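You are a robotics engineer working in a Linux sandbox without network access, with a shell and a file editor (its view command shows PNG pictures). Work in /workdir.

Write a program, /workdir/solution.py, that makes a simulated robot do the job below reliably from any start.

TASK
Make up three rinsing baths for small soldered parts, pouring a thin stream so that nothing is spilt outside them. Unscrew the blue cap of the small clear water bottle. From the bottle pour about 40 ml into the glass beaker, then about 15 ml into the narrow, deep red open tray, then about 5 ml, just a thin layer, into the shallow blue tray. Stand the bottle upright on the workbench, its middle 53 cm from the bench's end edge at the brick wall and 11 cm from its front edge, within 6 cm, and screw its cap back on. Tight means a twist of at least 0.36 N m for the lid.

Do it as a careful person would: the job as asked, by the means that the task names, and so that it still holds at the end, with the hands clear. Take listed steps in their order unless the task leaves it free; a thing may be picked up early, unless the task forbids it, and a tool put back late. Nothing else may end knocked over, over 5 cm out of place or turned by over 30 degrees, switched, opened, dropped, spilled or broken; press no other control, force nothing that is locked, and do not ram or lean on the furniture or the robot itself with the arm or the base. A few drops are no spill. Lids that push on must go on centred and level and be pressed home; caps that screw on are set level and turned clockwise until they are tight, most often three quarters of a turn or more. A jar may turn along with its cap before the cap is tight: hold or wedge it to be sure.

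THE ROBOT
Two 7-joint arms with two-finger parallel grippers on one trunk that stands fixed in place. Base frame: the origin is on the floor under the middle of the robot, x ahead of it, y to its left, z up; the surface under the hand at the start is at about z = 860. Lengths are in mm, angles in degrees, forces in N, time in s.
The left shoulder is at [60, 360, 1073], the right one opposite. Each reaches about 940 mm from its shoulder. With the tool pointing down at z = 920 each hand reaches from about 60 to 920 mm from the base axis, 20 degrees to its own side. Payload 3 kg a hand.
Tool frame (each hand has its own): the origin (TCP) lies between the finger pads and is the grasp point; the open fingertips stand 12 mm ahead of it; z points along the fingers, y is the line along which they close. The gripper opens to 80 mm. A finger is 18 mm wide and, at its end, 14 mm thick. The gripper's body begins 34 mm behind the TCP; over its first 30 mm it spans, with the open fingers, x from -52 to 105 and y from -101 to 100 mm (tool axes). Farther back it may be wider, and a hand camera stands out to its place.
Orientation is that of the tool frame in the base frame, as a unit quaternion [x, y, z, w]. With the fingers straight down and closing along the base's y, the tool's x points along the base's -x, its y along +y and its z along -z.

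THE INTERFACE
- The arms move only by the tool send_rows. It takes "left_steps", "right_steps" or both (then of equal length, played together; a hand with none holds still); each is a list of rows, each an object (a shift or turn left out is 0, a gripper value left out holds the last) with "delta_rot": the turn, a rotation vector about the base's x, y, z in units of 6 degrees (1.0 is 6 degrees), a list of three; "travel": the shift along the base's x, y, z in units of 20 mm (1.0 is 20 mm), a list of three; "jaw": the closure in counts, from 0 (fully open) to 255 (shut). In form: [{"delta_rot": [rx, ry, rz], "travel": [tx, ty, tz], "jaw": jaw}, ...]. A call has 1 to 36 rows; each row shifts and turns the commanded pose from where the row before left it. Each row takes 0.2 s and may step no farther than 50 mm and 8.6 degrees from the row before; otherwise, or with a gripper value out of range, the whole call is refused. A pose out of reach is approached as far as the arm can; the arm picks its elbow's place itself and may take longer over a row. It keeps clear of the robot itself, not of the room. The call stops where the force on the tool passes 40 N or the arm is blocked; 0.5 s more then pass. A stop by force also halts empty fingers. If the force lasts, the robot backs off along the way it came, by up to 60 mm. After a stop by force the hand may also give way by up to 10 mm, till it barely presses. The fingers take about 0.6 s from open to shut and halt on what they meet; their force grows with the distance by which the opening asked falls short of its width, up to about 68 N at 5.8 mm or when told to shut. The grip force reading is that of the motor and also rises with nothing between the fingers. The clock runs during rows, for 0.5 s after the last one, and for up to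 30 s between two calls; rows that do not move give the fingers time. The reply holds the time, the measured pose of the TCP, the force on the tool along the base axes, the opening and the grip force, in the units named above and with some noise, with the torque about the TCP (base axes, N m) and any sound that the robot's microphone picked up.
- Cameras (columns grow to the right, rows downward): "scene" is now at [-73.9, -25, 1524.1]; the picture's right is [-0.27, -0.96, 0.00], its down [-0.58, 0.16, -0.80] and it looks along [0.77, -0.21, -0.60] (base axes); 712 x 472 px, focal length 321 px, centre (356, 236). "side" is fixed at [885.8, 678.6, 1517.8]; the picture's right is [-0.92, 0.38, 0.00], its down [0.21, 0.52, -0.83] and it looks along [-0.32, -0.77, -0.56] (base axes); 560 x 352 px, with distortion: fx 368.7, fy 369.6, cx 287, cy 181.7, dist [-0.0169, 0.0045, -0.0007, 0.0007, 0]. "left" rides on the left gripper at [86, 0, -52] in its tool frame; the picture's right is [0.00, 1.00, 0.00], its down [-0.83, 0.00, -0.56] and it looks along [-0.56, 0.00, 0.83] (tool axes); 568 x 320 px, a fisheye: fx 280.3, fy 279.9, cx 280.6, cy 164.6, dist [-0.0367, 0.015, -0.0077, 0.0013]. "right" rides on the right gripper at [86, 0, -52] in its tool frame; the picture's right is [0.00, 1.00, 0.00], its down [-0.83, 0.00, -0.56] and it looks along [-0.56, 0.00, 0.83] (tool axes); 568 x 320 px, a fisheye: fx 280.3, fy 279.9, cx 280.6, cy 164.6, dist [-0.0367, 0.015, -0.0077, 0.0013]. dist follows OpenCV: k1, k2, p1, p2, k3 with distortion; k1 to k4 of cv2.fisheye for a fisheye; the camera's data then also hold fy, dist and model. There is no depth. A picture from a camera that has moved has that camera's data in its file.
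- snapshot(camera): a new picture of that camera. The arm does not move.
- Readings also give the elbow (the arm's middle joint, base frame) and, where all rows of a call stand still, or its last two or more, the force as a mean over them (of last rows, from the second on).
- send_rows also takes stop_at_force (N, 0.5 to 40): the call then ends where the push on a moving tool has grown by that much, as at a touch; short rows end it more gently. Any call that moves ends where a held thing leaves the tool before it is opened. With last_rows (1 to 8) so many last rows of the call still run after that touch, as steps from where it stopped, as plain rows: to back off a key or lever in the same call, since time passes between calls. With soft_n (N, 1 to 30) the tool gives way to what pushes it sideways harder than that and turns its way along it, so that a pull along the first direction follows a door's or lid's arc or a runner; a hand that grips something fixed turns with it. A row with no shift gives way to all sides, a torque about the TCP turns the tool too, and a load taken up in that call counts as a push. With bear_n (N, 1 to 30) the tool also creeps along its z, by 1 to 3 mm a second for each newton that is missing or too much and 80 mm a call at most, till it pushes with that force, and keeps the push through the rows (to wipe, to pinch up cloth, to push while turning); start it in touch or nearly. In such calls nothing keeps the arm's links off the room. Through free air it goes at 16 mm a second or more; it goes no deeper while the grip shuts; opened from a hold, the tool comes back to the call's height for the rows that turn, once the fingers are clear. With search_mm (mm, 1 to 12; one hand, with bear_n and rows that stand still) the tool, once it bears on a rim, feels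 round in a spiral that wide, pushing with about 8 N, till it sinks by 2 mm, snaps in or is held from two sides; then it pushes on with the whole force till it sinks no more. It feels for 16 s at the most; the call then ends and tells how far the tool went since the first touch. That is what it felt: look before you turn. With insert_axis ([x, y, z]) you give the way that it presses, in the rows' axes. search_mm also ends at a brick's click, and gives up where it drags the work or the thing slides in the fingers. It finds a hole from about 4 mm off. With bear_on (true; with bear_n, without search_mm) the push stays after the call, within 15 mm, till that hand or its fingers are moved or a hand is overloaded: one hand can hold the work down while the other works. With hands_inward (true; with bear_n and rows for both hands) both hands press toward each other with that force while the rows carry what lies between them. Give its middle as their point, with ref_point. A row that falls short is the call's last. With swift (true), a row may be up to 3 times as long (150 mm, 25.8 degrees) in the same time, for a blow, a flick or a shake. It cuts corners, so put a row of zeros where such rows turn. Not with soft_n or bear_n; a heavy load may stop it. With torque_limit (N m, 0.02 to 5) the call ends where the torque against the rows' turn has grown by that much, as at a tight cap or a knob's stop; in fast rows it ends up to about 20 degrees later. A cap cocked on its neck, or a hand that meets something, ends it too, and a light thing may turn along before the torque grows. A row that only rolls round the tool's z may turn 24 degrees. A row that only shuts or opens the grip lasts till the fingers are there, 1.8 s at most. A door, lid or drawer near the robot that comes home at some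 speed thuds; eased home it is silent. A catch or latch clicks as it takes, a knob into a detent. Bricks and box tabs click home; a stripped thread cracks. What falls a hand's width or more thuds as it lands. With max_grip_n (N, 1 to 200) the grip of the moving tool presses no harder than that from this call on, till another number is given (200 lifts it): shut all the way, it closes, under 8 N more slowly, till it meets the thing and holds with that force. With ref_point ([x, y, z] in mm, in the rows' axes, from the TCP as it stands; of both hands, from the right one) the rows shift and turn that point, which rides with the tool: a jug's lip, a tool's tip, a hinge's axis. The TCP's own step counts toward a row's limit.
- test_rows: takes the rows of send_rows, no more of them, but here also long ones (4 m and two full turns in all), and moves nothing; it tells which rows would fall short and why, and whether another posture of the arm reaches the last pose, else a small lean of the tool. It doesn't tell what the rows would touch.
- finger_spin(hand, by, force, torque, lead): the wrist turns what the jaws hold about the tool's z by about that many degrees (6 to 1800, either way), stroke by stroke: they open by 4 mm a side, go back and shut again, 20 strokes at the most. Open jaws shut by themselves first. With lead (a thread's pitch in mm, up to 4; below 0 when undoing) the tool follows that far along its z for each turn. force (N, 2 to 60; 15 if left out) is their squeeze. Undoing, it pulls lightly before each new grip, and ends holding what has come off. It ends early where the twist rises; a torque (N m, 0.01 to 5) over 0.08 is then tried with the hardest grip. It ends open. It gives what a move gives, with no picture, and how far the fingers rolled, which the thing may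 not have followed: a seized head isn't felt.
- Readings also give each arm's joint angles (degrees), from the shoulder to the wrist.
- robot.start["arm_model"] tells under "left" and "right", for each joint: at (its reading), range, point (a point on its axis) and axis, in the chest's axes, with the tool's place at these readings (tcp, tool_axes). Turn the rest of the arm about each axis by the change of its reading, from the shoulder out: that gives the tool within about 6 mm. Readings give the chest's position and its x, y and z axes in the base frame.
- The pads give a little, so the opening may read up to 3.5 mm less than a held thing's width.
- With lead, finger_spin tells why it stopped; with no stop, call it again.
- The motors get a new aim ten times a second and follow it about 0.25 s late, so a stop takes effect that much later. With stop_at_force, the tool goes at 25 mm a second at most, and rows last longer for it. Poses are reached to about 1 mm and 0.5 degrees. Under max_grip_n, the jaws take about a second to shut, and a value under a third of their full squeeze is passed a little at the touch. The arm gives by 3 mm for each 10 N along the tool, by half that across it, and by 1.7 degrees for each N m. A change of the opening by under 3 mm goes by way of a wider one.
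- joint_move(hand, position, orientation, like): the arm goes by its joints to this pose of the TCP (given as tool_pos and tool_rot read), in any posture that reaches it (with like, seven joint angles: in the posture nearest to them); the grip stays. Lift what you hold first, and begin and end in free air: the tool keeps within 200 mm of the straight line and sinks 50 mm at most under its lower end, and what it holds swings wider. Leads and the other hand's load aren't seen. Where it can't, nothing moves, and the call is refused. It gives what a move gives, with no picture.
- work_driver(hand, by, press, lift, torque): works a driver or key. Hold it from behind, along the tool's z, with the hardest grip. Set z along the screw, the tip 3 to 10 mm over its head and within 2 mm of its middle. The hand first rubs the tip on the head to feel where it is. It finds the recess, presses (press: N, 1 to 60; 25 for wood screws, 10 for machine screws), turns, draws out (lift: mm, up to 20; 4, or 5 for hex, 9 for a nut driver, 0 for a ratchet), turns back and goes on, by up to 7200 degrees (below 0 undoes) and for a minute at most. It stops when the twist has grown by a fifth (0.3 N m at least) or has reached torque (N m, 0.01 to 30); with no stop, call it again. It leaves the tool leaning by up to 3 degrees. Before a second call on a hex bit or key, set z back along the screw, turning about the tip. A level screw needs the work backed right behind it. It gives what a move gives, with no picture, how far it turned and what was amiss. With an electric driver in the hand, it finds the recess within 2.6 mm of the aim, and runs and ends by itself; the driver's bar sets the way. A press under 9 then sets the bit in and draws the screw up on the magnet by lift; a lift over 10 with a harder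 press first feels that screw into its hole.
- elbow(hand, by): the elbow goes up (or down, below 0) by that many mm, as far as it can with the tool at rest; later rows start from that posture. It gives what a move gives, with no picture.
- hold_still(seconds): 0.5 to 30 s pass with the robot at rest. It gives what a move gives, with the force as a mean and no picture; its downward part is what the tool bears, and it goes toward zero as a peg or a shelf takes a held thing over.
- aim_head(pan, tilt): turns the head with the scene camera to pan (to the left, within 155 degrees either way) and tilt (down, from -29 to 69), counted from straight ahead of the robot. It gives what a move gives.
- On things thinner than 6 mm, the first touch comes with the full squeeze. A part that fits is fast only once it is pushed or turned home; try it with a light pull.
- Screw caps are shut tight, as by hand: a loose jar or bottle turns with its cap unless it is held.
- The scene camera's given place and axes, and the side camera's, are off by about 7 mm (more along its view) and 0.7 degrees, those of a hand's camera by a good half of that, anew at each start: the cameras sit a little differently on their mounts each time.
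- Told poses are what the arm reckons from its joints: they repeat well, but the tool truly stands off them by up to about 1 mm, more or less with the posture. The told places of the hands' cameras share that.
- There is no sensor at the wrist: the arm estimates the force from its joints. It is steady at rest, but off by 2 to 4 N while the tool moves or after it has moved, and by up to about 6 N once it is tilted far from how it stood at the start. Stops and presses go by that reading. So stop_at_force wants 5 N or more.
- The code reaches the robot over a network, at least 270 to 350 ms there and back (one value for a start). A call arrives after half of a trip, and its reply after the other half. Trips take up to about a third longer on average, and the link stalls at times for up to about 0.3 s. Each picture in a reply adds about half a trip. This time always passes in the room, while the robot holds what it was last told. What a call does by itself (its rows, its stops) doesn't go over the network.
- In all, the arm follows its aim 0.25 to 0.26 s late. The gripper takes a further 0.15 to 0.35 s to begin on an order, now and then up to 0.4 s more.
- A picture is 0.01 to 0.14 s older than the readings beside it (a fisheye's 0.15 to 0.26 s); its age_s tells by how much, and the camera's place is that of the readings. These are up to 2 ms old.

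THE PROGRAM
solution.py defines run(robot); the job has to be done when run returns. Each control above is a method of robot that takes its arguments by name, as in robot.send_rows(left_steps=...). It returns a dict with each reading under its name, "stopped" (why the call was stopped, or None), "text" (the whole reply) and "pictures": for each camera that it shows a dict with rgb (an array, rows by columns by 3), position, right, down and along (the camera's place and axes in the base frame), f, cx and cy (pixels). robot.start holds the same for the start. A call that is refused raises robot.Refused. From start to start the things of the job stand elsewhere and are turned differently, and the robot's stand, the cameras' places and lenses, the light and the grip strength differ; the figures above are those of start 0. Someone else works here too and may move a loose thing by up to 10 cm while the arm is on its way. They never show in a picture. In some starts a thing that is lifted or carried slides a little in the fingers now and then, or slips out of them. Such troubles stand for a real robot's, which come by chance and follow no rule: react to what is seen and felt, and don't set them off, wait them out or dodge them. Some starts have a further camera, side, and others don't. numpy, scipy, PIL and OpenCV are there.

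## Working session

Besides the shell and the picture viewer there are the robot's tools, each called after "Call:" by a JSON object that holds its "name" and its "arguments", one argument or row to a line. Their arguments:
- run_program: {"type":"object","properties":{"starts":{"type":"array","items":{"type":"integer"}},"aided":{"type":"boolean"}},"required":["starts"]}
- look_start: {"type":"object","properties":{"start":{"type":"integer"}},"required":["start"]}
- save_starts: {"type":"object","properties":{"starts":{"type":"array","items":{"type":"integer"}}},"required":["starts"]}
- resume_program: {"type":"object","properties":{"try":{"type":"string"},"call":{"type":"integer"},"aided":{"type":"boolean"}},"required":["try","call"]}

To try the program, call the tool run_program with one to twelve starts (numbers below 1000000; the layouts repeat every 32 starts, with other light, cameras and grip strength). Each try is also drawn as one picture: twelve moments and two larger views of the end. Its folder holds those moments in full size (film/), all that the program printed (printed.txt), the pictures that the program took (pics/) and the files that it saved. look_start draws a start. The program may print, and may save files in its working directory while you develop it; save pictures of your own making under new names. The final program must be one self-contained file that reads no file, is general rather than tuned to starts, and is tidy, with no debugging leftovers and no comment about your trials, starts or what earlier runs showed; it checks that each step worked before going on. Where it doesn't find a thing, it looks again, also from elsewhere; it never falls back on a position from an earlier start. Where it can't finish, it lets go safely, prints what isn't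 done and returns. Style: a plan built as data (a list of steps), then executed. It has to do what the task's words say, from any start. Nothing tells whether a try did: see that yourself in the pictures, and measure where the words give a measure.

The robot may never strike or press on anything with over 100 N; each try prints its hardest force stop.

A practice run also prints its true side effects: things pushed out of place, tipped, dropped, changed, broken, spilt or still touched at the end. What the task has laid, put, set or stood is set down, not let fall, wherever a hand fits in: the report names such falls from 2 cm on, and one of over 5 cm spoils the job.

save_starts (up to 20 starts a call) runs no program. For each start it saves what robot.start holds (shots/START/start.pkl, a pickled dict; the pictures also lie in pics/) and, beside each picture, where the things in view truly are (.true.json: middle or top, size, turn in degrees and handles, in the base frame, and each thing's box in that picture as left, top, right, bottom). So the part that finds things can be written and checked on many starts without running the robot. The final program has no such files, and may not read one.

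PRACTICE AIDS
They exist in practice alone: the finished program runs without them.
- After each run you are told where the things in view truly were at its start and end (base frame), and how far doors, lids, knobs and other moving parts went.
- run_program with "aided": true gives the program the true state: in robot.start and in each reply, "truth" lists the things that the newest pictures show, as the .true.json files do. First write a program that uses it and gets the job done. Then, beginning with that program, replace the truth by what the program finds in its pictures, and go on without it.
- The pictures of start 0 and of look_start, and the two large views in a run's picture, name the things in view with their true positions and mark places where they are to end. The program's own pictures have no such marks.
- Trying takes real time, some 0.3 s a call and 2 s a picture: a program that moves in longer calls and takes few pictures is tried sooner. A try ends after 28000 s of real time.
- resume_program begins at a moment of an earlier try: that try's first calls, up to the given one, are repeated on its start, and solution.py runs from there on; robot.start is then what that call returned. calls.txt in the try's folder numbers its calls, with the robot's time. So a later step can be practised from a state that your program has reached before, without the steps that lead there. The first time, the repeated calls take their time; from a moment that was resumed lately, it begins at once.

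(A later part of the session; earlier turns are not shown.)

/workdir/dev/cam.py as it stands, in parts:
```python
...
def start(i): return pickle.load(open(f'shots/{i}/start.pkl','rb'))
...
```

Call:
{"name": "run_program", "arguments": {
  "starts": [57,48,55,33]
}}

```text
start 57: the program ran to its end; ended at 556 s after 275 calls; force stops 0; side effects: none; picture: runs/028_start57/film.png
truly, at the start (base frame, mm): water bottle middle [811.0, 1.0, 934.0], turned 101.0 degrees; lab beaker middle [748.0, -301.0, 907.0], turned -135.0 degrees; small red tray middle [791.0, 175.0, 870.0], turned 125.0 degrees; blue load tray middle [824.0, -90.0, 864.0], turned 68.0 degrees; workbench right end top [780.0, -220.0, 860.0], turned -90.0 degrees; vice jaw middle [544.0, -420.0, 930.0], slid to 0.0 (shut 0.0, open 80.0); vice screw bar middle [470.0, -420.0, 906.0], turned to 0.0 degrees (shut 0.0, open 200.0); lid middle [811.0, 1.0, 1003.0], turned 101.0 degrees
truly, at the end (base frame, mm): water bottle middle [699.0, -19.0, 934.0], turned 103.0 degrees; lab beaker middle [748.0, -301.0, 907.0], turned -135.0 degrees; small red tray middle [791.0, 175.0, 870.0], turned 125.0 degrees; blue load tray middle [824.0, -90.0, 864.0], turned 68.0 degrees; workbench right end top [780.0, -220.0, 860.0], turned -90.0 degrees; vice jaw middle [544.0, -420.0, 930.0], slid to 0.0 (shut 0.0, open 80.0); vice screw bar middle [470.0, -420.0, 906.0], turned to 0.0 degrees (shut 0.0, open 200.0)
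truly, parts that move: vice jaw slides from 0 (shut) to 80 (open) mm: 0 at the start, 0 to 0 on the way, 0 at the end; vice screw bar turns from 0 (shut) to 200 (open) degrees: 0 at the start, 0 to 0 on the way, 0 at the end; crane boom turns from 0 (shut) to 360 (open) degrees: -0 at the start, -0 to -0 on the way, -0 at the end; parts scale tare button slides from 0 (shut) to 2 (open) mm: -0 at the start, -0 to -0 on the way, -0 at the end; test button slides from 0 (shut) to 3 (open) mm: -0 at the start, -0 to -0 on the way, -0 at the end; hook down button slides from 0 (shut) to 3 (open) mm: -0 at the start, -0 to -0 on the way, -0 at the end; crane hook turns from -100 (shut) to 100 (open) degrees: -0 at the start, -0 to -0 on the way, -0 at the end; hoist line slides from -44 (shut) to 69 (open) mm: 0 at the start, 0 to 0 on the way, 0 at the end
54|108   gauge 148.0 shift [-0.06, 0.03, 0.32]
62|131   pour 148.0-24.3 ready 0.0/3.5
65|136   gauge 119.8 shift [-0.09, 0.01, 0.46]
73|158   pour 119.8-11.0 ready 4.1/1.6
93|188   regrip ()
97|195   gauge 109.9 shift [-0.03, 0.03, 0.02]
105|214   pour 109.9-1.9 ready 0.0/3.5
108|219   gauge 106.5 shift [0.03, 0.01, 0.13]
41.5 ml are in the beaker.
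148|289   regrip ()
152|295   gauge 106.5 shift [0.01, 0.05, -0.29]
160|317   pour 106.5-10.8 ready 0.0/3.5
163|321   gauge 91.9 shift [-0.33, -0.08, -0.12]
14.6 ml are in the red tray.
202|391   regrip ()
206|397   gauge 91.9 shift [-0.09, 0.02, -0.14]
214|419   pour 91.9-2.7 ready 0.0/3.5
217|424   gauge 88.8 shift [-0.17, 0.1, 0.09]
225|445   pour 88.8-1.7 ready 1.0/1.8
228|450   gauge 87.1 shift [0.09, 0.41, 0.81]
4.8 ml are in the blue tray.
Done.
0:0/0s 1:9/15s 2:26/47s 3:41/83s 4:50/101s 5:108/219s 6:163/321s 7:228/450s 8:246/479s 9:256/500s 10:270/544s end 275/556s real 1467s

start 48: the program ran to its end; ended at 416 s after 177 calls; force stops 0; side effects: none; picture: runs/028_start48/film.png
truly, at the start (base frame, mm): water bottle middle [627.0, -251.0, 934.0], turned 161.0 degrees; lab beaker middle [702.0, -394.0, 907.0], turned -23.0 degrees; small red tray middle [714.0, 277.0, 870.0], turned 80.0 degrees; blue load tray middle [721.0, 111.0, 864.0], turned -102.0 degrees; workbench right end top [730.0, -170.0, 860.0], turned -90.0 degrees; lid middle [627.0, -251.0, 1003.0], turned 161.0 degrees; vice jaw middle [495.0, -370.0, 930.0], slid to 0.0 (shut 0.0, open 80.0); vice screw bar middle [420.0, -370.0, 906.0], turned to 0.0 degrees (shut 0.0, open 200.0); parts scale tare button middle [829.0, -265.0, 879.0], slid to -0.0 (shut 0.0, open 2.0)
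truly, at the end (base frame, mm): water bottle middle [652.0, 33.0, 934.0], turned -133.0 degrees; lab beaker middle [702.0, -394.0, 907.0], turned -23.0 degrees; small red tray middle [714.0, 277.0, 870.0], turned 80.0 degrees; blue load tray middle [721.0, 111.0, 864.0], turned -102.0 degrees; workbench right end top [730.0, -170.0, 860.0], turned -90.0 degrees; vice jaw middle [495.0, -370.0, 930.0], slid to 0.0 (shut 0.0, open 80.0); vice screw bar middle [420.0, -370.0, 906.0], turned to 0.0 degrees (shut 0.0, open 200.0)
truly, parts that move: vice jaw slides from 0 (shut) to 80 (open) mm: 0 at the start, 0 to 0 on the way, 0 at the end; vice screw bar turns from 0 (shut) to 200 (open) degrees: 0 at the start, 0 to 0 on the way, 0 at the end; parts scale tare button slides from 0 (shut) to 2 (open) mm: -0 at the start, -0 to -0 on the way, -0 at the end; crane boom turns from 0 (shut) to 360 (open) degrees: -0 at the start, -0 to -0 on the way, -0 at the end; test button slides from 0 (shut) to 3 (open) mm: -0 at the start, -0 to -0 on the way, -0 at the end; hook down button slides from 0 (shut) to 3 (open) mm: -0 at the start, -0 to -0 on the way, -0 at the end; hook up button slides from 0 (shut) to 3 (open) mm: -0 at the start, -0 to -0 on the way, -0 at the end; speed dial turns from -60 (shut) to 60 (open) degrees: -0 at the start, -0 to -0 on the way, -0 at the end
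50|106   gauge 151.2 shift [0.09, -0.55, 0.23]
58|131   pour 151.2-24.3 ready 0.0/3.5
61|136   gauge 129.1 shift [0.13, -0.54, 0.26]
69|160   pour 129.1-16.4 ready -2.2/1.6
72|166   gauge 111.3 shift [0.16, -0.56, 0.35]
39.9 ml are in the beaker.
94|210   gauge 111.3 shift [-0.02, 0.04, 0.07]
102|235   pour 111.3-10.8 ready 0.0/3.5
105|240   gauge 100.2 shift [-0.07, 0.08, 0.2]
113|264   pour 100.2-3.6 ready 0.5/1.6
116|269   gauge 96.6 shift [-0.1, 0.09, 0.3]
14.7 ml are in the red tray.
126|293   pour 96.6-4.1 ready 0.5/1.4
129|298   gauge 91.1 shift [-0.12, 0.12, 0.43]
5.5 ml are in the blue tray.
Done.
0:0/0s 1:9/16s 2:25/48s 3:40/85s 4:46/99s 5:72/166s 6:116/269s 7:129/298s 8:147/336s 9:158/360s 10:172/404s end 177/416s real 1162s

start 55: the program ran to its end; ended at 439 s after 191 calls; force stops 0; side effects: none; picture: runs/028_start55/film.png
truly, at the start (base frame, mm): water bottle middle [869.0, 7.0, 934.0], turned 81.0 degrees; lab beaker middle [946.0, -309.0, 907.0], turned 20.0 degrees; small red tray middle [905.0, 402.0, 870.0], turned -67.0 degrees; blue load tray middle [848.0, 163.0, 864.0], turned 119.0 degrees; workbench right end top [830.0, -120.0, 860.0], turned -90.0 degrees; vice jaw middle [595.0, -320.0, 930.0], slid to 0.0 (shut 0.0, open 80.0); vice screw bar middle [520.0, -320.0, 906.0], turned to 0.0 degrees (shut 0.0, open 200.0); lid middle [869.0, 7.0, 1003.0], turned 81.0 degrees
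truly, at the end (base frame, mm): water bottle middle [751.0, 77.0, 934.0], turned 79.0 degrees; lab beaker middle [946.0, -309.0, 907.0], turned 20.0 degrees; small red tray middle [905.0, 402.0, 870.0], turned -67.0 degrees; blue load tray middle [848.0, 163.0, 864.0], turned 119.0 degrees; workbench right end top [830.0, -120.0, 860.0], turned -90.0 degrees; vice screw bar middle [520.0, -320.0, 906.0], turned to 0.0 degrees (shut 0.0, open 200.0); vice jaw middle [595.0, -320.0, 930.0], slid to 0.0 (shut 0.0, open 80.0)
truly, parts that move: vice jaw slides from 0 (shut) to 80 (open) mm: 0 at the start, 0 to 0 on the way, 0 at the end; vice screw bar turns from 0 (shut) to 200 (open) degrees: 0 at the start, 0 to 0 on the way, 0 at the end; crane boom turns from 0 (shut) to 360 (open) degrees: -0 at the start, -0 to -0 on the way, -0 at the end; parts scale tare button slides from 0 (shut) to 2 (open) mm: -0 at the start, -0 to -0 on the way, -0 at the end; test button slides from 0 (shut) to 3 (open) mm: -0 at the start, -0 to -0 on the way, -0 at the end; crane hook turns from -100 (shut) to 100 (open) degrees: -0 at the start, -0 to -0 on the way, -0 at the end; hook down button slides from 0 (shut) to 3 (open) mm: -0 at the start, -0 to -0 on the way, -0 at the end; hook up button slides from 0 (shut) to 3 (open) mm: -0 at the start, -0 to -0 on the way, -0 at the end
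11|21   search ('beaker',)
55|112   gauge 149.0 shift [-0.04, 0.09, -0.43]
63|139   pour 149.0-24.3 ready 0.0/3.5
66|144   gauge 121.8 shift [-0.04, -0.03, -0.03]
74|168   pour 121.8-11.8 ready 3.1/1.6
77|173   gauge 108.9 shift [-0.01, -0.04, 0.05]
40.1 ml are in the beaker.
99|217   gauge 108.9 shift [-0.03, 0.05, -0.17]
115|258   pour 108.9-10.8 ready 0.0/3.5
118|263   gauge 97.3 shift [-0.0, 0.09, 0.09]
128|290   pour 97.3-3.2 ready 1.2/1.6
131|294   gauge 94.4 shift [0.07, 0.12, 0.1]
14.5 ml are in the red tray.
139|316   pour 94.4-4.1 ready 0.7/1.4
142|321   gauge 89.8 shift [0.05, 0.15, 0.07]
4.6 ml are in the blue tray.
Done.
0:0/0s 1:11/21s 2:27/50s 3:42/87s 4:51/105s 5:77/173s 6:131/294s 7:142/321s 8:160/356s 9:172/381s 10:186/426s end 191/439s real 1198s

start 33: the program ran to its end; ended at 756 s after 364 calls; force stops 0; side effects: spilled 8 ml or g; something was spilt; picture: runs/028_start33/film.png
truly, at the start (base frame, mm): water bottle middle [752.0, -8.0, 934.0], turned -142.0 degrees; lab beaker middle [765.0, -139.0, 907.0], turned 60.0 degrees; small red tray middle [839.0, 395.0, 870.0], turned -115.0 degrees; blue load tray middle [754.0, 121.0, 864.0], turned 80.0 degrees; workbench right end top [830.0, -170.0, 860.0], turned -90.0 degrees; lid middle [752.0, -8.0, 1003.0], turned -142.0 degrees; vice jaw middle [594.0, -370.0, 930.0], slid to 0.0 (shut 0.0, open 80.0); vice screw bar middle [520.0, -370.0, 906.0], turned to 0.0 degrees (shut 0.0, open 200.0)
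truly, at the end (base frame, mm): water bottle middle [434.0, -160.0, 74.0], turned -125.0 degrees; lab beaker middle [765.0, -139.0, 907.0], turned 60.0 degrees; small red tray middle [839.0, 395.0, 870.0], turned -115.0 degrees; blue load tray middle [754.0, 121.0, 864.0], turned 80.0 degrees; workbench right end top [830.0, -170.0, 860.0], turned -90.0 degrees; vice screw bar middle [520.0, -370.0, 906.0], turned to 0.0 degrees (shut 0.0, open 200.0); vice jaw middle [594.0, -370.0, 930.0], slid to 0.0 (shut 0.0, open 80.0)
truly, parts that move: vice jaw slides from 0 (shut) to 80 (open) mm: 0 at the start, 0 to 0 on the way, 0 at the end; vice screw bar turns from 0 (shut) to 200 (open) degrees: 0 at the start, 0 to 0 on the way, 0 at the end; crane boom turns from 0 (shut) to 360 (open) degrees: -0 at the start, -0 to -0 on the way, -0 at the end; parts scale tare button slides from 0 (shut) to 2 (open) mm: -0 at the start, -0 to -0 on the way, -0 at the end; test button slides from 0 (shut) to 3 (open) mm: -0 at the start, -0 to -0 on the way, -0 at the end; crane hook turns from -100 (shut) to 100 (open) degrees: -0 at the start, -0 to -0 on the way, -0 at the end; hook down button slides from 0 (shut) to 3 (open) mm: -0 at the start, -0 to -0 on the way, -0 at the end; hook up button slides from 0 (shut) to 3 (open) mm: -0 at the start, -0 to -0 on the way, -0 at the end
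Could not take hold of the bottle: the right arm was stopped on its way: stopped in row 6 (right hand): the held thing left the tool; the commanded pose is now the measured one.
70|137   gauge 150.0 shift [-0.06, 0.07, 0.24]
78|161   pour 150.0-24.3 ready 0.0/3.5
81|165   gauge 126.3 shift [-0.06, -0.01, -0.02]
89|188   pour 126.3-15.0 ready -0.6/1.6
92|192   gauge 107.9 shift [-0.1, -0.01, 0.15]
42.2 ml are in the beaker.
115|238   gauge 107.9 shift [-0.04, 0.04, 0.06]
140|284   regrip ()
144|290   gauge 107.9 shift [-0.01, 0.04, -0.42]
152|316   pour 107.9-10.8 ready 0.0/3.5
155|321   gauge 97.0 shift [-0.08, 0.08, -0.1]
163|346   pour 97.0-3.8 ready 0.1/1.6
166|351   gauge 92.9 shift [-0.16, 0.1, 0.12]
15.0 ml are in the red tray.
178|380   pour 92.9-4.1 ready 0.6/1.4
181|384   gauge 89.8 shift [-0.15, 0.09, 0.05]
193|412   pour 89.8-1.7 ready -0.5/1.3
196|417   gauge 87.2 shift [-0.19, 0.09, 0.16]
5.7 ml are in the blue tray.
Could not set the cap on the bottle: the left arm was stopped on its way: it fell short.
Could not set the cap on the bottle: the left arm was stopped on its way: it fell short.
Could not set the cap on the bottle: the left arm was stopped on its way: it fell short.
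Could not set the cap on the bottle: the left arm was stopped on its way: it fell short.
339|720   search ('bottle',)
Could not stand the bottle at its place: no hand gets at the bottle.
Could not stand the bottle at its place: no hand gets at the bottle.
Could not stand the bottle at its place: no hand gets at the bottle.
Could not stand the bottle at its place: no hand gets at the bottle.
Could not stand the bottle at its place: no hand gets at the bottle.
Not done: stand the bottle at its place; set the cap on the bottle; screw the cap tight; let go and clear the hands.
0:0/0s 1:9/15s 1:25/49s 2:42/76s 3:57/113s 4:66/130s 5:92/192s 6:166/351s 7:196/417s 8:214/455s 7:233/500s 8:244/518s 7:264/562s 8:275/581s 7:294/625s 8:305/642s 7:324/686s 7:344/730s 7:349/736s 7:354/743s 7:359/749s end 364/756s real 1897s
```

View /workdir/runs/028_start33/film.png

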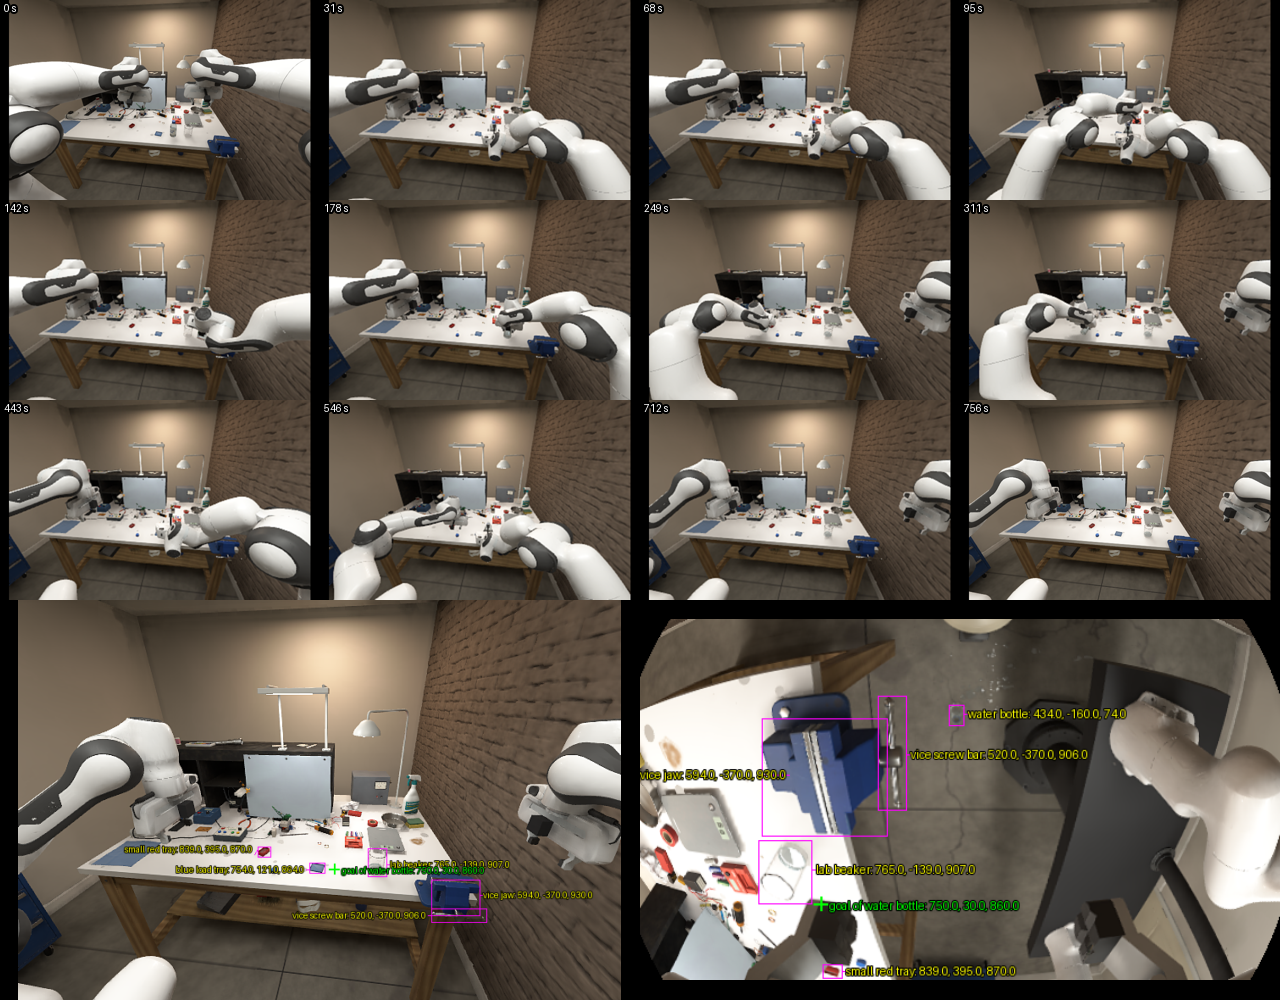

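```bash
cd /workdir; awk '$1>=196 && $1<=246' runs/028_start33/log.txt | grep -v find_thing | cut -c1-220
```

```text
 196  417.1 snapshot left 
 196  417.1   find_ring ([612.8, 172.6, 1142.0], [67.84, -0.13, -0.93])
 196  417.1   find_level (np.float64(40.86), np.float64(86.3))
 196  417.1   gauge 87.2 shift [-0.19, 0.09, 0.16]
 196  417.1 STEP 7 stand the bottle at its place
 197  421.3 l 7  [733.2, 34.7, 1075.7] F [0.3, -2.5, 0.0] M [0.15, 0.38, 0.34] w 53.6 44.9 J [71.0, 31.0, -45.0, 104.0, -121.0, 40.0, -26.0]  
 198  421.3 snapshot left 
 198  421.3   find_ring ([733.5, 34.8, 1142.9], [67.85, -0.15, -0.94])
 199  424.1 l 7  [733.3, 35.1, 934.0] F [-0.9, -1.3, 1.3] M [0.09, 0.49, 0.09] w 53.6 45.1 J [67.0, 47.0, -40.0, 102.0, -122.0, 46.0, -12.0]  
 200  426.3 l 9 {'stop_at_force': 6.0} [734.4, 34.3, 924.3] F [-1.1, -2.5, 1.8] M [0.13, 0.33, 0.39] w 53.6 45.1 J [67.0, 48.0, -39.0, 102.0, -122.0, 46.0, -12.0] stopped in row 7 (left hand): the force on the tool chang
 201  427.9 l 1  [733.3, 34.1, 924.1] F [-0.4, -2.0, 1.8] M [0.17, 0.36, 0.51] w 61.6 0.1 J [67.0, 48.0, -39.0, 102.0, -122.0, 46.0, -12.0]  
 202  429.4 l 1  [733.3, 34.2, 924.1] F [-0.5, -2.3, 1.7] M [0.12, 0.32, 0.48] w 79.6 0.0 J [67.0, 48.0, -39.0, 102.0, -122.0, 46.0, -12.0]  
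 203  432.9 l 10  [638.6, 24.6, 1073.9] F [-0.4, -2.3, 3.3] M [0.09, 0.53, 0.46] w 79.6 0.0 J [83.0, 18.0, -46.0, 122.0, -121.0, 51.0, -29.0]  
 204  437.4 l 18  [430.6, 459.3, 1230.9] F [2.0, -0.9, 0.0] M [-0.03, 0.27, 0.03] w 79.6 0.0 J [60.0, -57.0, -45.0, 123.0, -37.0, 102.0, -67.0]  
 205  442.8 r 19  [637.2, 24.0, 1075.9] F [-1.9, -2.7, -0.3] M [-0.55, -0.15, 0.16] w 79.8 0.0 J [46.0, 15.0, -6.0, 119.0, -134.0, 53.0, -30.0]  
 206  442.8 snapshot right 
 207  445.6 r 5  [639.2, 23.9, 965.5] F [-2.3, -0.3, -0.1] M [-0.43, -0.09, 0.17] w 79.8 0.0 J [46.0, 27.0, -5.0, 118.0, -138.0, 62.0, -21.0]  
 208  445.6 snapshot right 
 209  449.5 r 7  [720.8, 32.6, 923.6] F [-3.9, -2.2, 0.4] M [-0.65, -0.21, 0.14] w 79.8 0.0 J [42.0, 41.0, -6.0, 101.0, -141.0, 57.0, -20.0]  
 210  449.5 snapshot right 
 210  449.5   find_ring ([731.8, 33.5, 991.6], [67.39, -0.27, 10.68])
 211  451.7 r 4  [729.6, 33.2, 923.1] F [-2.9, 0.3, 0.7] M [-0.56, -0.04, 0.04] w 79.8 0.0 J [41.0, 42.0, -6.0, 99.0, -141.0, 56.0, -20.0]  
 212  452.7 r 1  [731.1, 34.0, 923.0] F [-3.1, -1.8, -0.7] M [-0.42, -0.19, 0.11] w 79.8 0.1 J [41.0, 42.0, -6.0, 98.0, -140.0, 55.0, -21.0]  
 213  455.7 r 1 {'max_grip_n': 50.0} [731.1, 33.8, 923.2] F [-3.8, -1.9, -0.6] M [-0.58, -0.07, 0.1] w 53.6 41.0 J [41.0, 42.0, -6.0, 98.0, -140.0, 55.0, -21.0]  
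 214  455.7 snapshot right 
 214  455.7   find_ring ([732.8, 32.6, 991.3], [67.67, 0.55, 0.2])
 214  455.7   shows_cap False
 214  455.7 STEP 8 set the cap on the bottle
 215  461.3 l 18  [716.5, 302.6, 926.2] F [1.6, -0.1, 1.2] M [-0.04, 0.24, 0.07] w 60.0 0.0 J [141.0, -41.0, -128.0, 99.0, -38.0, 59.0, 27.0]  
 216  461.3 snapshot left 
 217  464.2 l 6  [714.5, 304.3, 875.5] F [-1.2, 0.6, 1.4] M [0.05, -0.01, 0.02] w 60.0 0.0 J [143.0, -45.0, -132.0, 100.0, -41.0, 54.0, 29.0]  
 218  466.2 l 1 {'max_grip_n': 55.0} [714.5, 304.3, 875.6] F [-0.4, 0.4, 1.4] M [0.08, 0.05, 0.01] w 28.3 48.8 J [143.0, -45.0, -132.0, 100.0, -41.0, 54.0, 29.0]  
 219  466.2 snapshot left 
 220  468.9 l 7  [714.3, 304.2, 1060.4] F [0.7, 0.0, 0.1] M [-0.14, 0.05, -0.14] w 28.3 49.3 J [138.0, -32.0, -121.0, 93.0, -28.0, 72.0, 22.0]  
 221  472.2 l 11  [720.9, 55.2, 1065.6] F [0.3, -0.8, 1.2] M [0.13, 0.03, -0.05] w 28.3 48.7 J [164.0, -68.0, -91.0, 65.0, -69.0, 98.0, 99.0]  
 222  474.5 hold_still  
 223  478.1 l 13  [712.1, 304.1, 889.0] F [1.2, 0.8, -0.3] M [0.02, 0.24, 0.13] w 28.3 48.8 J [126.0, -82.0, -93.0, 98.0, -83.0, 86.0, 43.0]  
 224  480.6 l 10 {'stop_at_force': 6.0} [712.3, 303.4, 875.3] F [-0.6, 0.2, 0.4] M [-0.01, 0.04, 0.06] w 28.3 49.0 J [126.0, -83.0, -94.0, 98.0, -83.0, 85.0, 43.0] stopped in row 9 (left hand): the force on the tool chan
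 225  482.8 l 5  [712.1, 303.3, 945.1] F [0.4, -0.2, 0.1] M [0.05, 0.09, -0.04] w 50.4 0.0 J [126.0, -78.0, -90.0, 96.0, -78.0, 89.0, 42.0]  
 226  482.8 snapshot left 
 227  487.7 l 16  [429.8, 459.8, 1229.6] F [-0.1, 0.9, 1.0] M [-0.07, 0.08, -0.03] w 50.4 0.1 J [91.0, -84.0, -41.0, 119.0, -56.0, 127.0, -46.0]  
 228  487.7 snapshot right 
 228  487.7   find_ring ([732.6, 32.5, 991.3], [67.71, 0.49, 0.17])
 229  489.5 l 1  [430.1, 459.7, 1229.5] F [0.0, 0.6, 1.3] M [-0.05, 0.11, -0.12] w 64.4 0.0 J [91.0, -84.0, -41.0, 119.0, -56.0, 127.0, -46.0]  
 230  491.2 r 1  [731.0, 33.7, 923.2] F [-3.2, -2.4, 0.6] M [-0.65, -0.12, 0.16] w 61.6 0.2 J [41.0, 42.0, -6.0, 98.0, -140.0, 55.0, -21.0]  
 231  492.6 r 1  [731.0, 33.7, 923.2] F [-3.5, -3.0, 0.5] M [-0.66, -0.1, 0.27] w 79.6 0.0 J [41.0, 42.0, -6.0, 98.0, -140.0, 55.0, -21.0]  
 232  495.4 r 10  [635.9, 25.5, 1075.3] F [-3.4, 0.1, -2.4] M [-0.58, -0.41, -0.02] w 79.6 0.0 J [45.0, 15.0, -5.0, 119.0, -133.0, 53.0, -31.0]  
 233  500.1 r 19  [430.2, -460.8, 1229.7] F [-0.9, 0.4, 0.5] M [0.0, 0.0, -0.06] w 79.6 0.0 J [30.0, -39.0, -32.0, 125.0, -20.0, 89.0, -86.0]  
 233  500.1 STEP 7 stand the bottle at its place
 234  505.3 r 18  [637.3, 32.9, 1074.7] F [-2.7, -0.3, -0.9] M [-0.56, -0.19, -0.03] w 79.6 0.0 J [44.0, 17.0, -2.0, 117.0, -126.0, 58.0, -36.0]  
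 235  505.3 snapshot right 
 236  508.2 r 5  [638.7, 34.7, 964.3] F [-2.2, -1.4, -0.3] M [-0.6, -0.08, 0.3] w 79.6 0.1 J [47.0, 29.0, -4.0, 115.0, -129.0, 65.0, -26.0]  
 237  508.2 snapshot right 
 238  512.1 r 7  [721.8, 34.1, 922.5] F [-2.0, -3.0, -1.7] M [-0.61, -0.23, 0.29] w 79.6 0.1 J [43.0, 43.0, -5.0, 99.0, -132.0, 59.0, -25.0]  
 239  512.1 snapshot right 
 239  512.1   find_ring ([731.7, 33.8, 991.5], [68.58, -0.3, 9.25])
 240  513.6 r 1  [729.2, 34.0, 922.6] F [-0.7, -1.0, 0.4] M [-0.72, -0.03, 0.1] w 79.6 0.0 J [42.0, 44.0, -5.0, 97.0, -132.0, 59.0, -25.0]  
 241  514.7 r 1  [730.3, 33.9, 923.9] F [-1.3, -0.5, -0.8] M [-0.71, 0.03, -0.05] w 79.6 0.1 J [42.0, 43.0, -5.0, 97.0, -133.0, 58.0, -25.0]  
 242  515.7 r 1  [731.4, 34.0, 922.7] F [-0.9, -0.5, -0.5] M [-0.71, 0.1, 0.05] w 79.6 0.1 J [42.0, 44.0, -5.0, 97.0, -133.0, 58.0, -25.0]  
 243  518.5 r 1 {'max_grip_n': 50.0} [732.1, 33.8, 922.9] F [-4.0, 0.5, 0.1] M [-0.67, 0.05, -0.13] w 54.5 39.4 J [42.0, 44.0, -5.0, 96.0, -132.0, 58.0, -26.0]  
 244  518.5 snapshot right 
 244  518.5   find_ring ([732.6, 33.3, 991.1], [67.78, -0.12, -0.85])
 244  518.5   shows_cap False
 244  518.5 STEP 8 set the cap on the bottle
 245  523.7 l 18  [712.8, 297.3, 926.0] F [0.2, 1.4, -0.6] M [-0.16, 0.16, 0.11] w 60.3 0.2 J [127.0, -76.0, -93.0, 96.0, -76.0, 86.0, 42.0]  
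 246  523.7 snapshot left 
```

```bash
cd /workdir; awk '$1>=305 && $1<=341' runs/028_start33/log.txt | grep -v "find_thing.*None" | cut -c1-200; python3 - <<'EOF'
import pickle
from dev.cam import start
m=start(1)['arm_model']
for h in m:
    print(h, m[h]['range'])
    print(m[h]['at'], m[h]['point'], m[h]['axis'])
EOF
```

```text
 305  642.7 snapshot right 
 305  642.7   find_ring ([731.5, 32.8, 991.5], [68.01, -0.03, -0.4])
 305  642.7   shows_cap False
 305  642.7 STEP 8 set the cap on the bottle
 306  647.9 l 18  [710.8, 305.3, 925.7] F [0.4, 1.1, -0.4] M [-0.07, 0.14, -0.03] w 60.0 0.0 J [126.0, -78.0, -91.0, 97.0, -78.0, 87.0, 42.0]  
 307  647.9 snapshot left 
 307  647.9   find_thing ('blue tray', ([756.9, 121.1], 83, 3.6))
 307  647.9   find_thing ('cap', ([711.0, 304.4], 0, 0.9))
 308  650.8 l 6  [710.1, 304.6, 875.9] F [-1.1, 2.0, 1.6] M [0.07, -0.06, -0.07] w 60.0 0.0 J [126.0, -80.0, -96.0, 98.0, -81.0, 83.0, 43.0]  
 309  652.8 l 1 {'max_grip_n': 55.0} [710.1, 304.8, 875.9] F [-1.1, 1.9, 1.5] M [0.04, -0.09, -0.02] w 28.3 50.1 J [126.0, -80.0, -96.0, 98.0, -81.0, 83.0, 43.0]  
 310  652.8 snapshot left 
 311  655.5 l 7  [710.5, 304.9, 1060.2] F [0.3, 2.1, -0.1] M [-0.23, 0.19, -0.08] w 28.3 50.3 J [127.0, -70.0, -82.0, 90.0, -70.0, 97.0, 40.0]  
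 312  658.5 l 11  [720.5, 53.5, 1065.5] F [1.0, -0.9, 0.3] M [0.13, 0.14, 0.05] w 28.3 49.7 J [164.0, -67.0, -93.0, 65.0, -68.0, 97.0, 93.0]  
 313  660.9 hold_still  
 314  664.2 l 12  [712.0, 304.1, 889.3] F [-1.3, -0.7, 0.4] M [0.23, -0.13, 0.06] w 28.3 50.0 J [126.0, -80.0, -94.0, 97.0, -81.0, 84.0, 43.0]  
 315  666.7 l 10 {'stop_at_force': 6.0} [712.1, 303.4, 875.9] F [0.0, 1.3, 2.5] M [0.02, 0.11, 0.06] w 28.3 50.3 J [126.0, -81.0, -96.0, 97.0, -81.0, 83.0, 43.0] stopped in row 9 (left hand): the forc
 316  668.7 l 5  [711.8, 303.7, 945.6] F [0.1, 1.6, 0.8] M [-0.18, 0.04, -0.17] w 50.4 0.0 J [126.0, -76.0, -91.0, 96.0, -76.0, 88.0, 42.0]  
 317  668.7 snapshot left 
 317  668.7   find_thing ('blue tray', ([756.7, 121.3], 82, 3.1))
 317  668.7   find_thing ('cap', ([713.2, 303.5], -2, 0.9))
 318  673.7 l 16  [429.4, 460.4, 1229.8] F [2.1, 0.5, -0.9] M [0.02, 0.23, -0.12] w 50.4 0.2 J [91.0, -85.0, -41.0, 119.0, -56.0, 127.0, -46.0]  
 319  673.7 snapshot right 
 319  673.7   find_ring ([731.3, 32.8, 991.5], [68.01, 0.02, -0.47])
 320  675.7 l 1  [429.5, 460.2, 1229.8] F [1.7, 1.2, -0.9] M [-0.04, 0.06, -0.12] w 64.4 0.0 J [92.0, -85.0, -41.0, 119.0, -56.0, 128.0, -45.0]  
 321  677.3 r 1  [731.1, 33.6, 922.8] F [-2.1, -3.1, -1.6] M [-0.6, -0.25, 0.29] w 62.1 0.1 J [41.0, 44.0, -4.0, 97.0, -133.0, 59.0, -26.0]  
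 322  678.8 r 1  [731.1, 33.6, 922.8] F [-1.6, -2.1, -1.8] M [-0.58, -0.28, 0.24] w 80.0 0.1 J [41.0, 44.0, -4.0, 97.0, -133.0, 59.0, -26.0]  
 323  681.6 r 10  [636.0, 34.6, 1075.3] F [-1.2, -0.2, -2.7] M [-0.63, -0.27, 0.01] w 80.0 0.1 J [45.0, 17.0, -2.0, 117.0, -126.0, 58.0, -36.0]  
 324  686.0 r 18  [429.8, -459.4, 1229.7] F [0.0, 1.8, 2.7] M [-0.22, 0.12, -0.18] w 80.0 0.0 J [29.0, -39.0, -31.0, 125.0, -19.0, 89.0, -86.0]  [('heard', 'thud')]
 324  686.0 STEP 7 stand the bottle at its place
 325  691.3 r 18  [637.3, 34.2, 1075.6] F [-2.5, -1.0, -0.3] M [-0.56, -0.1, 0.02] w 80.0 0.0 J [44.0, 17.0, -2.0, 117.0, -126.0, 58.0, -36.0]  
 326  691.3 snapshot right 
 326  691.3   find_thing ('beaker', ([766.8, -137.5], 0, 2.1))
 326  691.3   find_thing ('red tray', ([844.0, 396.7], -22, 4.9))
 326  691.3   find_ring None
 326  691.3   find_neck None
 326  691.3   find_thing ('cap', ([715.3, 303.6], -1, 2.9))
 327  697.4 r 18  [430.2, -459.6, 1230.2] F [0.8, -0.6, 0.7] M [0.07, 0.19, -0.14] w 80.0 0.2 J [28.0, -38.0, -30.0, 125.0, -19.0, 89.0, -86.0]  
 328  700.4 l 11  [578.0, 108.2, 1100.7] F [-0.1, 0.5, 2.4] M [-0.08, 0.07, 0.1] w 64.4 0.1 J [125.0, -64.0, -74.0, 117.0, -69.0, 80.0, 42.0]  
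 329  700.4 snapshot left 
 329  700.4   find_thing ('beaker', ([768.8, -139.5], 0, 9.2))
 329  700.4   find_thing ('red tray', ([842.7, 394.2], -23, 4.2))
 329  700.4   find_ring None
 329  700.4   find_neck None
 329  700.4   find_thing ('cap', ([715.4, 302.5], -3, 2.9))
 330  704.2 l 11  [429.6, 460.9, 1230.1] F [1.2, 1.0, 0.4] M [0.03, 0.11, 0.17] w 64.4 0.1 J [91.0, -84.0, -41.0, 119.0, -56.0, 127.0, -46.0]  
 331  707.7 r 12  [610.7, -82.6, 1099.7] F [1.7, -0.4, 1.3] M [-0.15, 0.34, 0.15] w 80.0 0.0 J [35.0, 3.0, -8.0, 114.0, 1.0, 48.0, -0.0]  
 332  707.7 snapshot right 
 332  707.7   find_thing ('beaker', ([764.8, -137.5], 0, 2.2))
 332  707.7   find_thing ('red tray', ([843.0, 398.7], -19, 8.8))
 332  707.7   find_thing ('blue tray', ([757.1, 122.1], 81, 3.7))
 332  707.7   find_thing ('cap', ([714.1, 305.1], 4, 5.7))
 333  711.8 r 12  [430.5, -459.7, 1229.9] F [2.0, -1.0, 0.0] M [0.18, 0.42, -0.08] w 80.0 0.1 J [27.0, -38.0, -30.0, 125.0, -18.0, 89.0, -87.0]  
 334  715.1 l 12  [597.5, 209.3, 1100.3] F [1.7, 1.4, 1.2] M [0.0, 0.12, -0.07] w 64.4 0.0 J [114.0, -67.0, -71.0, 120.0, -71.0, 83.0, 44.0]  
 335  715.1 snapshot left 
 335  715.1   find_thing ('beaker', ([768.8, -137.5], 0, 11.6))
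 335  715.1   find_thing ('red tray', ([843.2, 395.3], -22, 3.7))
 335  715.1   find_thing ('bottle', ([862.9, 195.8], -12, 6.7))
 335  715.1   find_thing ('cap', ([715.8, 303.5], 1, 2.4))
 336  717.8 l 5  [695.4, 229.9, 1100.1] F [0.6, -1.0, 0.8] M [0.06, 0.18, 0.19] w 64.4 0.2 J [124.0, -66.0, -79.0, 102.0, -74.0, 83.0, 38.0]  
 337  717.8 snapshot left 
 337  717.8   find_thing ('beaker', ([768.8, -134.5], 0, 7.6))
 337  717.8   find_thing ('red tray', ([842.8, 394.9], -24, 2.6))
 337  717.8   find_thing ('blue tray', ([759.3, 120.0], 81, 2.3))
 337  717.8   find_thing ('bottle', ([908.6, 202.7], -76, 5.2))
 337  717.8   find_thing ('cap', ([716.7, 303.4], -4, 1.7))
 338  720.3 l 4  [740.5, 233.8, 1099.7] F [0.2, 0.7, 1.5] M [0.07, 0.11, 0.09] w 64.4 0.1 J [131.0, -66.0, -84.0, 92.0, -74.0, 83.0, 34.0]  
 339  720.3 snapshot left 
 339  720.3   find_thing ('beaker', ([768.8, -132.5], 0, 6.2))
 339  720.3   find_thing ('red tray', ([842.7, 394.7], -24, 2.3))
 339  720.3   find_thing ('blue tray', ([758.5, 120.4], 80, 2.0))
 339  720.3   find_thing ('bottle', ([929.9, 203.4], -5, 4.9))
 339  720.3   search ('bottle',)
 340  723.5 hold_still  
 341  724.9 l 1  [740.4, 233.8, 1099.9] F [-0.1, 0.6, 1.2] M [0.04, 0.16, 0.05] w 78.2 0.0 J [131.0, -66.0, -83.0, 92.0, -74.0, 83.0, 35.0]  
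left [[-164.0, 164.0], [-99.0, 99.0], [-164.0, 164.0], [6.0, 174.0], [-164.0, 164.0], [-33.0, 179.0], [-209.0, 119.0]]
[1.1, -12.36, 3.75, 106.77, 0.8, 85.6, 4.68] [[60.0, 360.0, 0.0], [60.0, 360.0, 0.0], [-7.6, 361.3, 308.7], [72.7, 354.4, 326.3], [460.5, 321.3, 378.9], [460.5, 321.3, 378.9], [548.1, 314.1, 271.8]] [[0.0, 0.0, -1.0], [0.0191, 0.9998, 0.0], [0.214, -0.0041, -0.9768], [0.083, 0.9964, 0.014], [-0.9937, 0.0817, 0.0772], [0.082, 0.9966, 0.0001], [0.0004, -0.0001, 1.0]]
right [[-164.0, 164.0], [-99.0, 99.0], [-164.0, 164.0], [6.0, 174.0], [-164.0, 164.0], [-33.0, 179.0], [-209.0, 119.0]]
[7.52, -17.39, 10.07, 118.61, 3.06, 78.54, 16.5] [[60.0, -360.0, 0.0], [60.0, -360.0, 0.0], [-33.6, -372.4, 301.6], [41.3, -347.9, 325.8], [416.5, -232.0, 330.3], [416.5, -232.0, 330.3], [500.9, -206.9, 223.4]] [[0.0, 0.0, 1.0], [-0.1309, 0.9914, 0.0], [-0.2963, -0.0391, 0.9543], [-0.2943, 0.9543, -0.0523], [0.9396, 0.2789, -0.1985], [-0.2845, 0.9587, 0.0001], [0.0002, 0.0002, -1.0]]
```

```bash
cd /workdir; awk '$1>=92 && $1<=196' runs/028_start33/log.txt | grep -E "^ *[0-9]+ +[0-9.]+ (l |STEP|  feas)" | sed -E 's/ F \[.*J / J /' | cut -c1-130
```

```text
  92  192.7 STEP 5 pour 15 ml into the red tray
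 101  217.6 l 19  [616.2, 27.5, 1075.2] J [16.0, 10.0, 26.0, 128.0, -127.0, 64.0, -36.0]  
 103  220.3 l 5  [618.0, 27.9, 964.8] J [19.0, 25.0, 24.0, 127.0, -134.0, 75.0, -28.0]  
 105  223.4 l 7  [700.3, 32.4, 922.3] J [18.0, 38.0, 19.0, 112.0, -141.0, 72.0, -29.0]  
 107  226.3 l 4  [709.7, 32.9, 923.7] J [16.0, 38.0, 20.0, 111.0, -142.0, 71.0, -30.0]  
 108  227.3 l 1  [710.3, 33.9, 922.6] J [16.0, 39.0, 20.0, 110.0, -142.0, 71.0, -30.0]  
 109  228.3 l 1  [712.1, 33.9, 922.6] J [16.0, 39.0, 20.0, 110.0, -142.0, 71.0, -30.0]  
 110  232.1 l 1 {'max_grip_n': 50.0} [712.4, 33.9, 923.5] J [16.0, 39.0, 20.0, 110.0, -142.0, 71.0, -30.0]  
 112  234.6 l 6  [712.2, 33.7, 1074.5] J [14.0, 22.0, 21.0, 112.0, -134.0, 58.0, -39.0]  
 113  236.6 l 6  [612.5, 173.6, 1074.8] J [10.0, -1.0, 18.0, 140.0, -132.0, 61.0, -29.0]  
 116  238.1   feasible ('left', -7, np.int64(0), 32)
 117  242.6 l 12  [647.1, 392.4, 1068.0] J [-2.0, -2.0, 2.0, 130.0, -55.0, 32.0, -95.0]  
 119  249.3 l 25  [750.7, 406.7, 942.5] J [-36.0, 30.0, 32.0, 112.0, -23.0, 19.0, -178.0]  
 121  254.6 l 20  [780.0, 347.9, 1066.3] J [2.0, 20.0, 4.0, 101.0, -49.0, 40.0, -100.0]  
 122  257.8 l 12  [611.1, 173.1, 1076.1] J [20.0, -1.0, 9.0, 140.0, -130.0, 61.0, -29.0]  
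 123  259.9 l 6  [712.1, 33.5, 1074.3] J [23.0, 21.0, 11.0, 112.0, -132.0, 57.0, -37.0]  
 125  262.7 l 7  [712.5, 33.6, 932.3] J [26.0, 36.0, 10.0, 110.0, -138.0, 67.0, -27.0]  
 126  264.9 l 9 {'stop_at_force': 6.0} [712.3, 33.8, 923.7] J [26.0, 37.0, 10.0, 110.0, -138.0, 68.0, -26.0] stopped in row 7 (lef
 127  266.3 l 1  [712.3, 33.8, 923.7] J [26.0, 37.0, 10.0, 110.0, -138.0, 68.0, -26.0]  
 128  267.7 l 1  [712.3, 33.8, 923.7] J [26.0, 37.0, 10.0, 110.0, -138.0, 68.0, -26.0]  
 129  270.5 l 10  [618.0, 26.6, 1074.6] J [28.0, 10.0, 13.0, 127.0, -127.0, 62.0, -35.0]  
 130  271.6 l 1  [617.2, 26.4, 1074.7] J [28.0, 10.0, 13.0, 127.0, -127.0, 62.0, -35.0]  
 132  274.2 l 5  [619.0, 27.0, 965.0] J [30.0, 24.0, 12.0, 126.0, -132.0, 72.0, -26.0]  
 134  277.2 l 7  [701.8, 33.1, 922.4] J [27.0, 36.0, 9.0, 111.0, -138.0, 68.0, -25.0]  
 136  279.4 l 4  [710.2, 33.8, 923.7] J [27.0, 37.0, 8.0, 110.0, -138.0, 67.0, -26.0]  
 137  280.4 l 1  [712.1, 34.0, 922.4] J [27.0, 37.0, 8.0, 110.0, -138.0, 67.0, -26.0]  
 138  281.4 l 1  [713.4, 34.6, 923.4] J [27.0, 37.0, 8.0, 109.0, -138.0, 67.0, -26.0]  
 139  284.4 l 1 {'max_grip_n': 50.0} [713.4, 34.5, 923.6] J [27.0, 37.0, 8.0, 109.0, -138.0, 67.0, -26.0]  
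 141  287.0 l 6  [713.6, 34.0, 1075.1] J [26.0, 21.0, 9.0, 111.0, -132.0, 56.0, -36.0]  
 142  289.1 l 6  [612.2, 174.6, 1075.5] J [23.0, -1.0, 6.0, 140.0, -131.0, 62.0, -29.0]  
 145  290.6   feasible ('left', -7, np.int64(0), 32)
 146  295.0 l 12  [643.2, 392.5, 1068.3] J [10.0, -3.0, -10.0, 130.0, -55.0, 33.0, -94.0]  
 148  302.0 l 26  [750.6, 408.2, 943.8] J [-30.0, 28.0, 26.0, 113.0, -15.0, 18.0, -183.0]  
 150  305.8 l 12  [746.1, 408.1, 905.5] J [-24.0, 35.0, 23.0, 99.0, -17.0, 45.0, -181.0]  
 151  311.0 l 22  [745.8, 408.7, 912.3] J [-25.0, 33.0, 24.0, 102.0, -17.0, 40.0, -181.0]  
 152  316.8 l 25  [777.9, 348.5, 1068.8] J [10.0, 20.0, -5.0, 102.0, -46.0, 40.0, -101.0]  
 153  320.2 l 12  [610.9, 173.6, 1076.1] J [30.0, -1.0, -0.0, 141.0, -131.0, 61.0, -29.0]  
 156  321.7   feasible ('left', -7, np.int64(0), 32)
 157  326.1 l 12  [642.8, 393.2, 1068.3] J [16.0, -3.0, -16.0, 130.0, -56.0, 33.0, -95.0]  
 159  333.0 l 26  [750.1, 407.6, 947.2] J [-23.0, 26.0, 19.0, 113.0, -7.0, 18.0, -188.0]  
 161  337.0 l 13  [746.3, 408.5, 906.9] J [-18.0, 34.0, 16.0, 97.0, -11.0, 46.0, -185.0]  
 162  340.6 l 14  [746.5, 407.2, 916.9] J [-18.0, 31.0, 15.0, 101.0, -9.0, 41.0, -186.0]  
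 163  346.6 l 26  [777.5, 348.4, 1069.4] J [20.0, 20.0, -17.0, 102.0, -41.0, 37.0, -104.0]  
 164  349.8 l 12  [612.2, 173.4, 1074.8] J [43.0, -1.0, -14.0, 140.0, -131.0, 60.0, -29.0]  
 166  351.3 STEP 6 pour 5 ml into the blue tray
 167  351.3   feasible ('left', 11, np.int64(0), 26)
 168  355.7 l 11  [574.0, 184.9, 1068.3] J [47.0, -10.0, -24.0, 137.0, -60.0, 36.0, -91.0]  
 170  359.3 l 10  [664.4, -48.3, 1067.8] J [54.0, 25.0, -16.0, 94.0, -39.0, 48.0, -96.0]  
 172  363.3 l 12  [491.5, 233.7, 1067.9] J [46.0, -29.0, -24.0, 153.0, -67.0, 41.0, -89.0]  
 174  368.6 l 18  [666.8, 105.0, 943.5] J [38.0, 21.0, -16.0, 117.0, -24.0, 23.0, -124.0]  
 176  372.6 l 13  [662.7, 104.7, 903.2] J [25.0, 28.0, -2.0, 106.0, -2.0, 43.0, -144.0]  
 177  376.4 l 15  [663.1, 105.0, 911.2] J [27.0, 26.0, -3.0, 109.0, -5.0, 39.0, -141.0]  
 178  380.1 l 14  [679.9, 94.7, 1068.8] J [50.0, 13.0, -25.0, 112.0, -44.0, 36.0, -100.0]  
 179  383.1 l 11  [612.2, 173.4, 1075.6] J [58.0, -1.0, -29.0, 140.0, -131.0, 62.0, -30.0]  
 182  384.6   feasible ('left', 11, np.int64(0), 26)
 183  388.8 l 11  [569.6, 187.1, 1068.7] J [61.0, -13.0, -37.0, 138.0, -64.0, 38.0, -89.0]  
 185  392.4 l 10  [659.4, -46.8, 1068.1] J [65.0, 26.0, -29.0, 96.0, -32.0, 45.0, -99.0]  
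 187  396.3 l 12  [486.5, 234.9, 1068.5] J [59.0, -34.0, -35.0, 153.0, -72.0, 48.0, -87.0]  
 189  401.6 l 18  [665.4, 106.5, 945.2] J [48.0, 22.0, -25.0, 118.0, -17.0, 22.0, -129.0]  
 191  405.9 l 14  [663.3, 104.1, 902.8] J [34.0, 29.0, -12.0, 105.0, 6.0, 44.0, -149.0]  
 192  408.9 l 11  [662.6, 104.1, 911.9] J [35.0, 27.0, -13.0, 108.0, 3.0, 40.0, -147.0]  
 193  412.6 l 14  [679.6, 94.5, 1068.5] J [64.0, 15.0, -39.0, 113.0, -37.0, 33.0, -104.0]  
 194  415.6 l 11  [611.8, 172.1, 1074.5] J [78.0, -2.0, -49.0, 141.0, -132.0, 61.0, -30.0]  
 196  417.1 STEP 7 stand the bottle at its place
```

```bash
cd /workdir; ls runs/028_start33/film runs/028_start33; ls runs/028_start33/pics | tail -24; sed -n 318,328p runs/028_start33/calls.txt | cut -c1-250; grep -c thud runs/028_start33/log.txt
```

```text
runs/028_start33:
calls.txt
film
film.png
log.txt
pics
pour152.pkl
pour163.pkl
pour178.pkl
pour193.pkl
pour78.pkl
pour89.pkl
printed.txt
solution.py
state0.pkl
state1.pkl
state2.pkl
state3.pkl
state4.pkl
state5.pkl
state6.pkl
state7.pkl
state8.pkl

runs/028_start33/film:
00_0s.png
01_31s.png
02_68s.png
03_95s.png
04_142s.png
05_178s.png
06_249s.png
07_311s.png
08_443s.png
09_546s.png
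10_712s.png
11_756s.png
346_right.json
346_right.png
352_right.json
352_right.png
354_left.json
354_left.png
357_left.json
357_left.png
364_left.json
364_left.png
367_right.json
367_right.png
374_right.json
374_right.png
377_left.json
377_left.png
380_right.json
380_right.png
384_left.json
384_left.png
386_left.json
386_left.png
388_left.json
388_left.png
318 673.7 s send_rows
319 674.0 s snapshot
320 675.7 s send_rows
321 677.3 s send_rows
322 678.8 s send_rows
323 681.6 s send_rows
324 686.0 s send_rows
325 691.3 s send_rows
326 691.6 s snapshot
327 697.4 s send_rows
328 700.4 s send_rows
1
```

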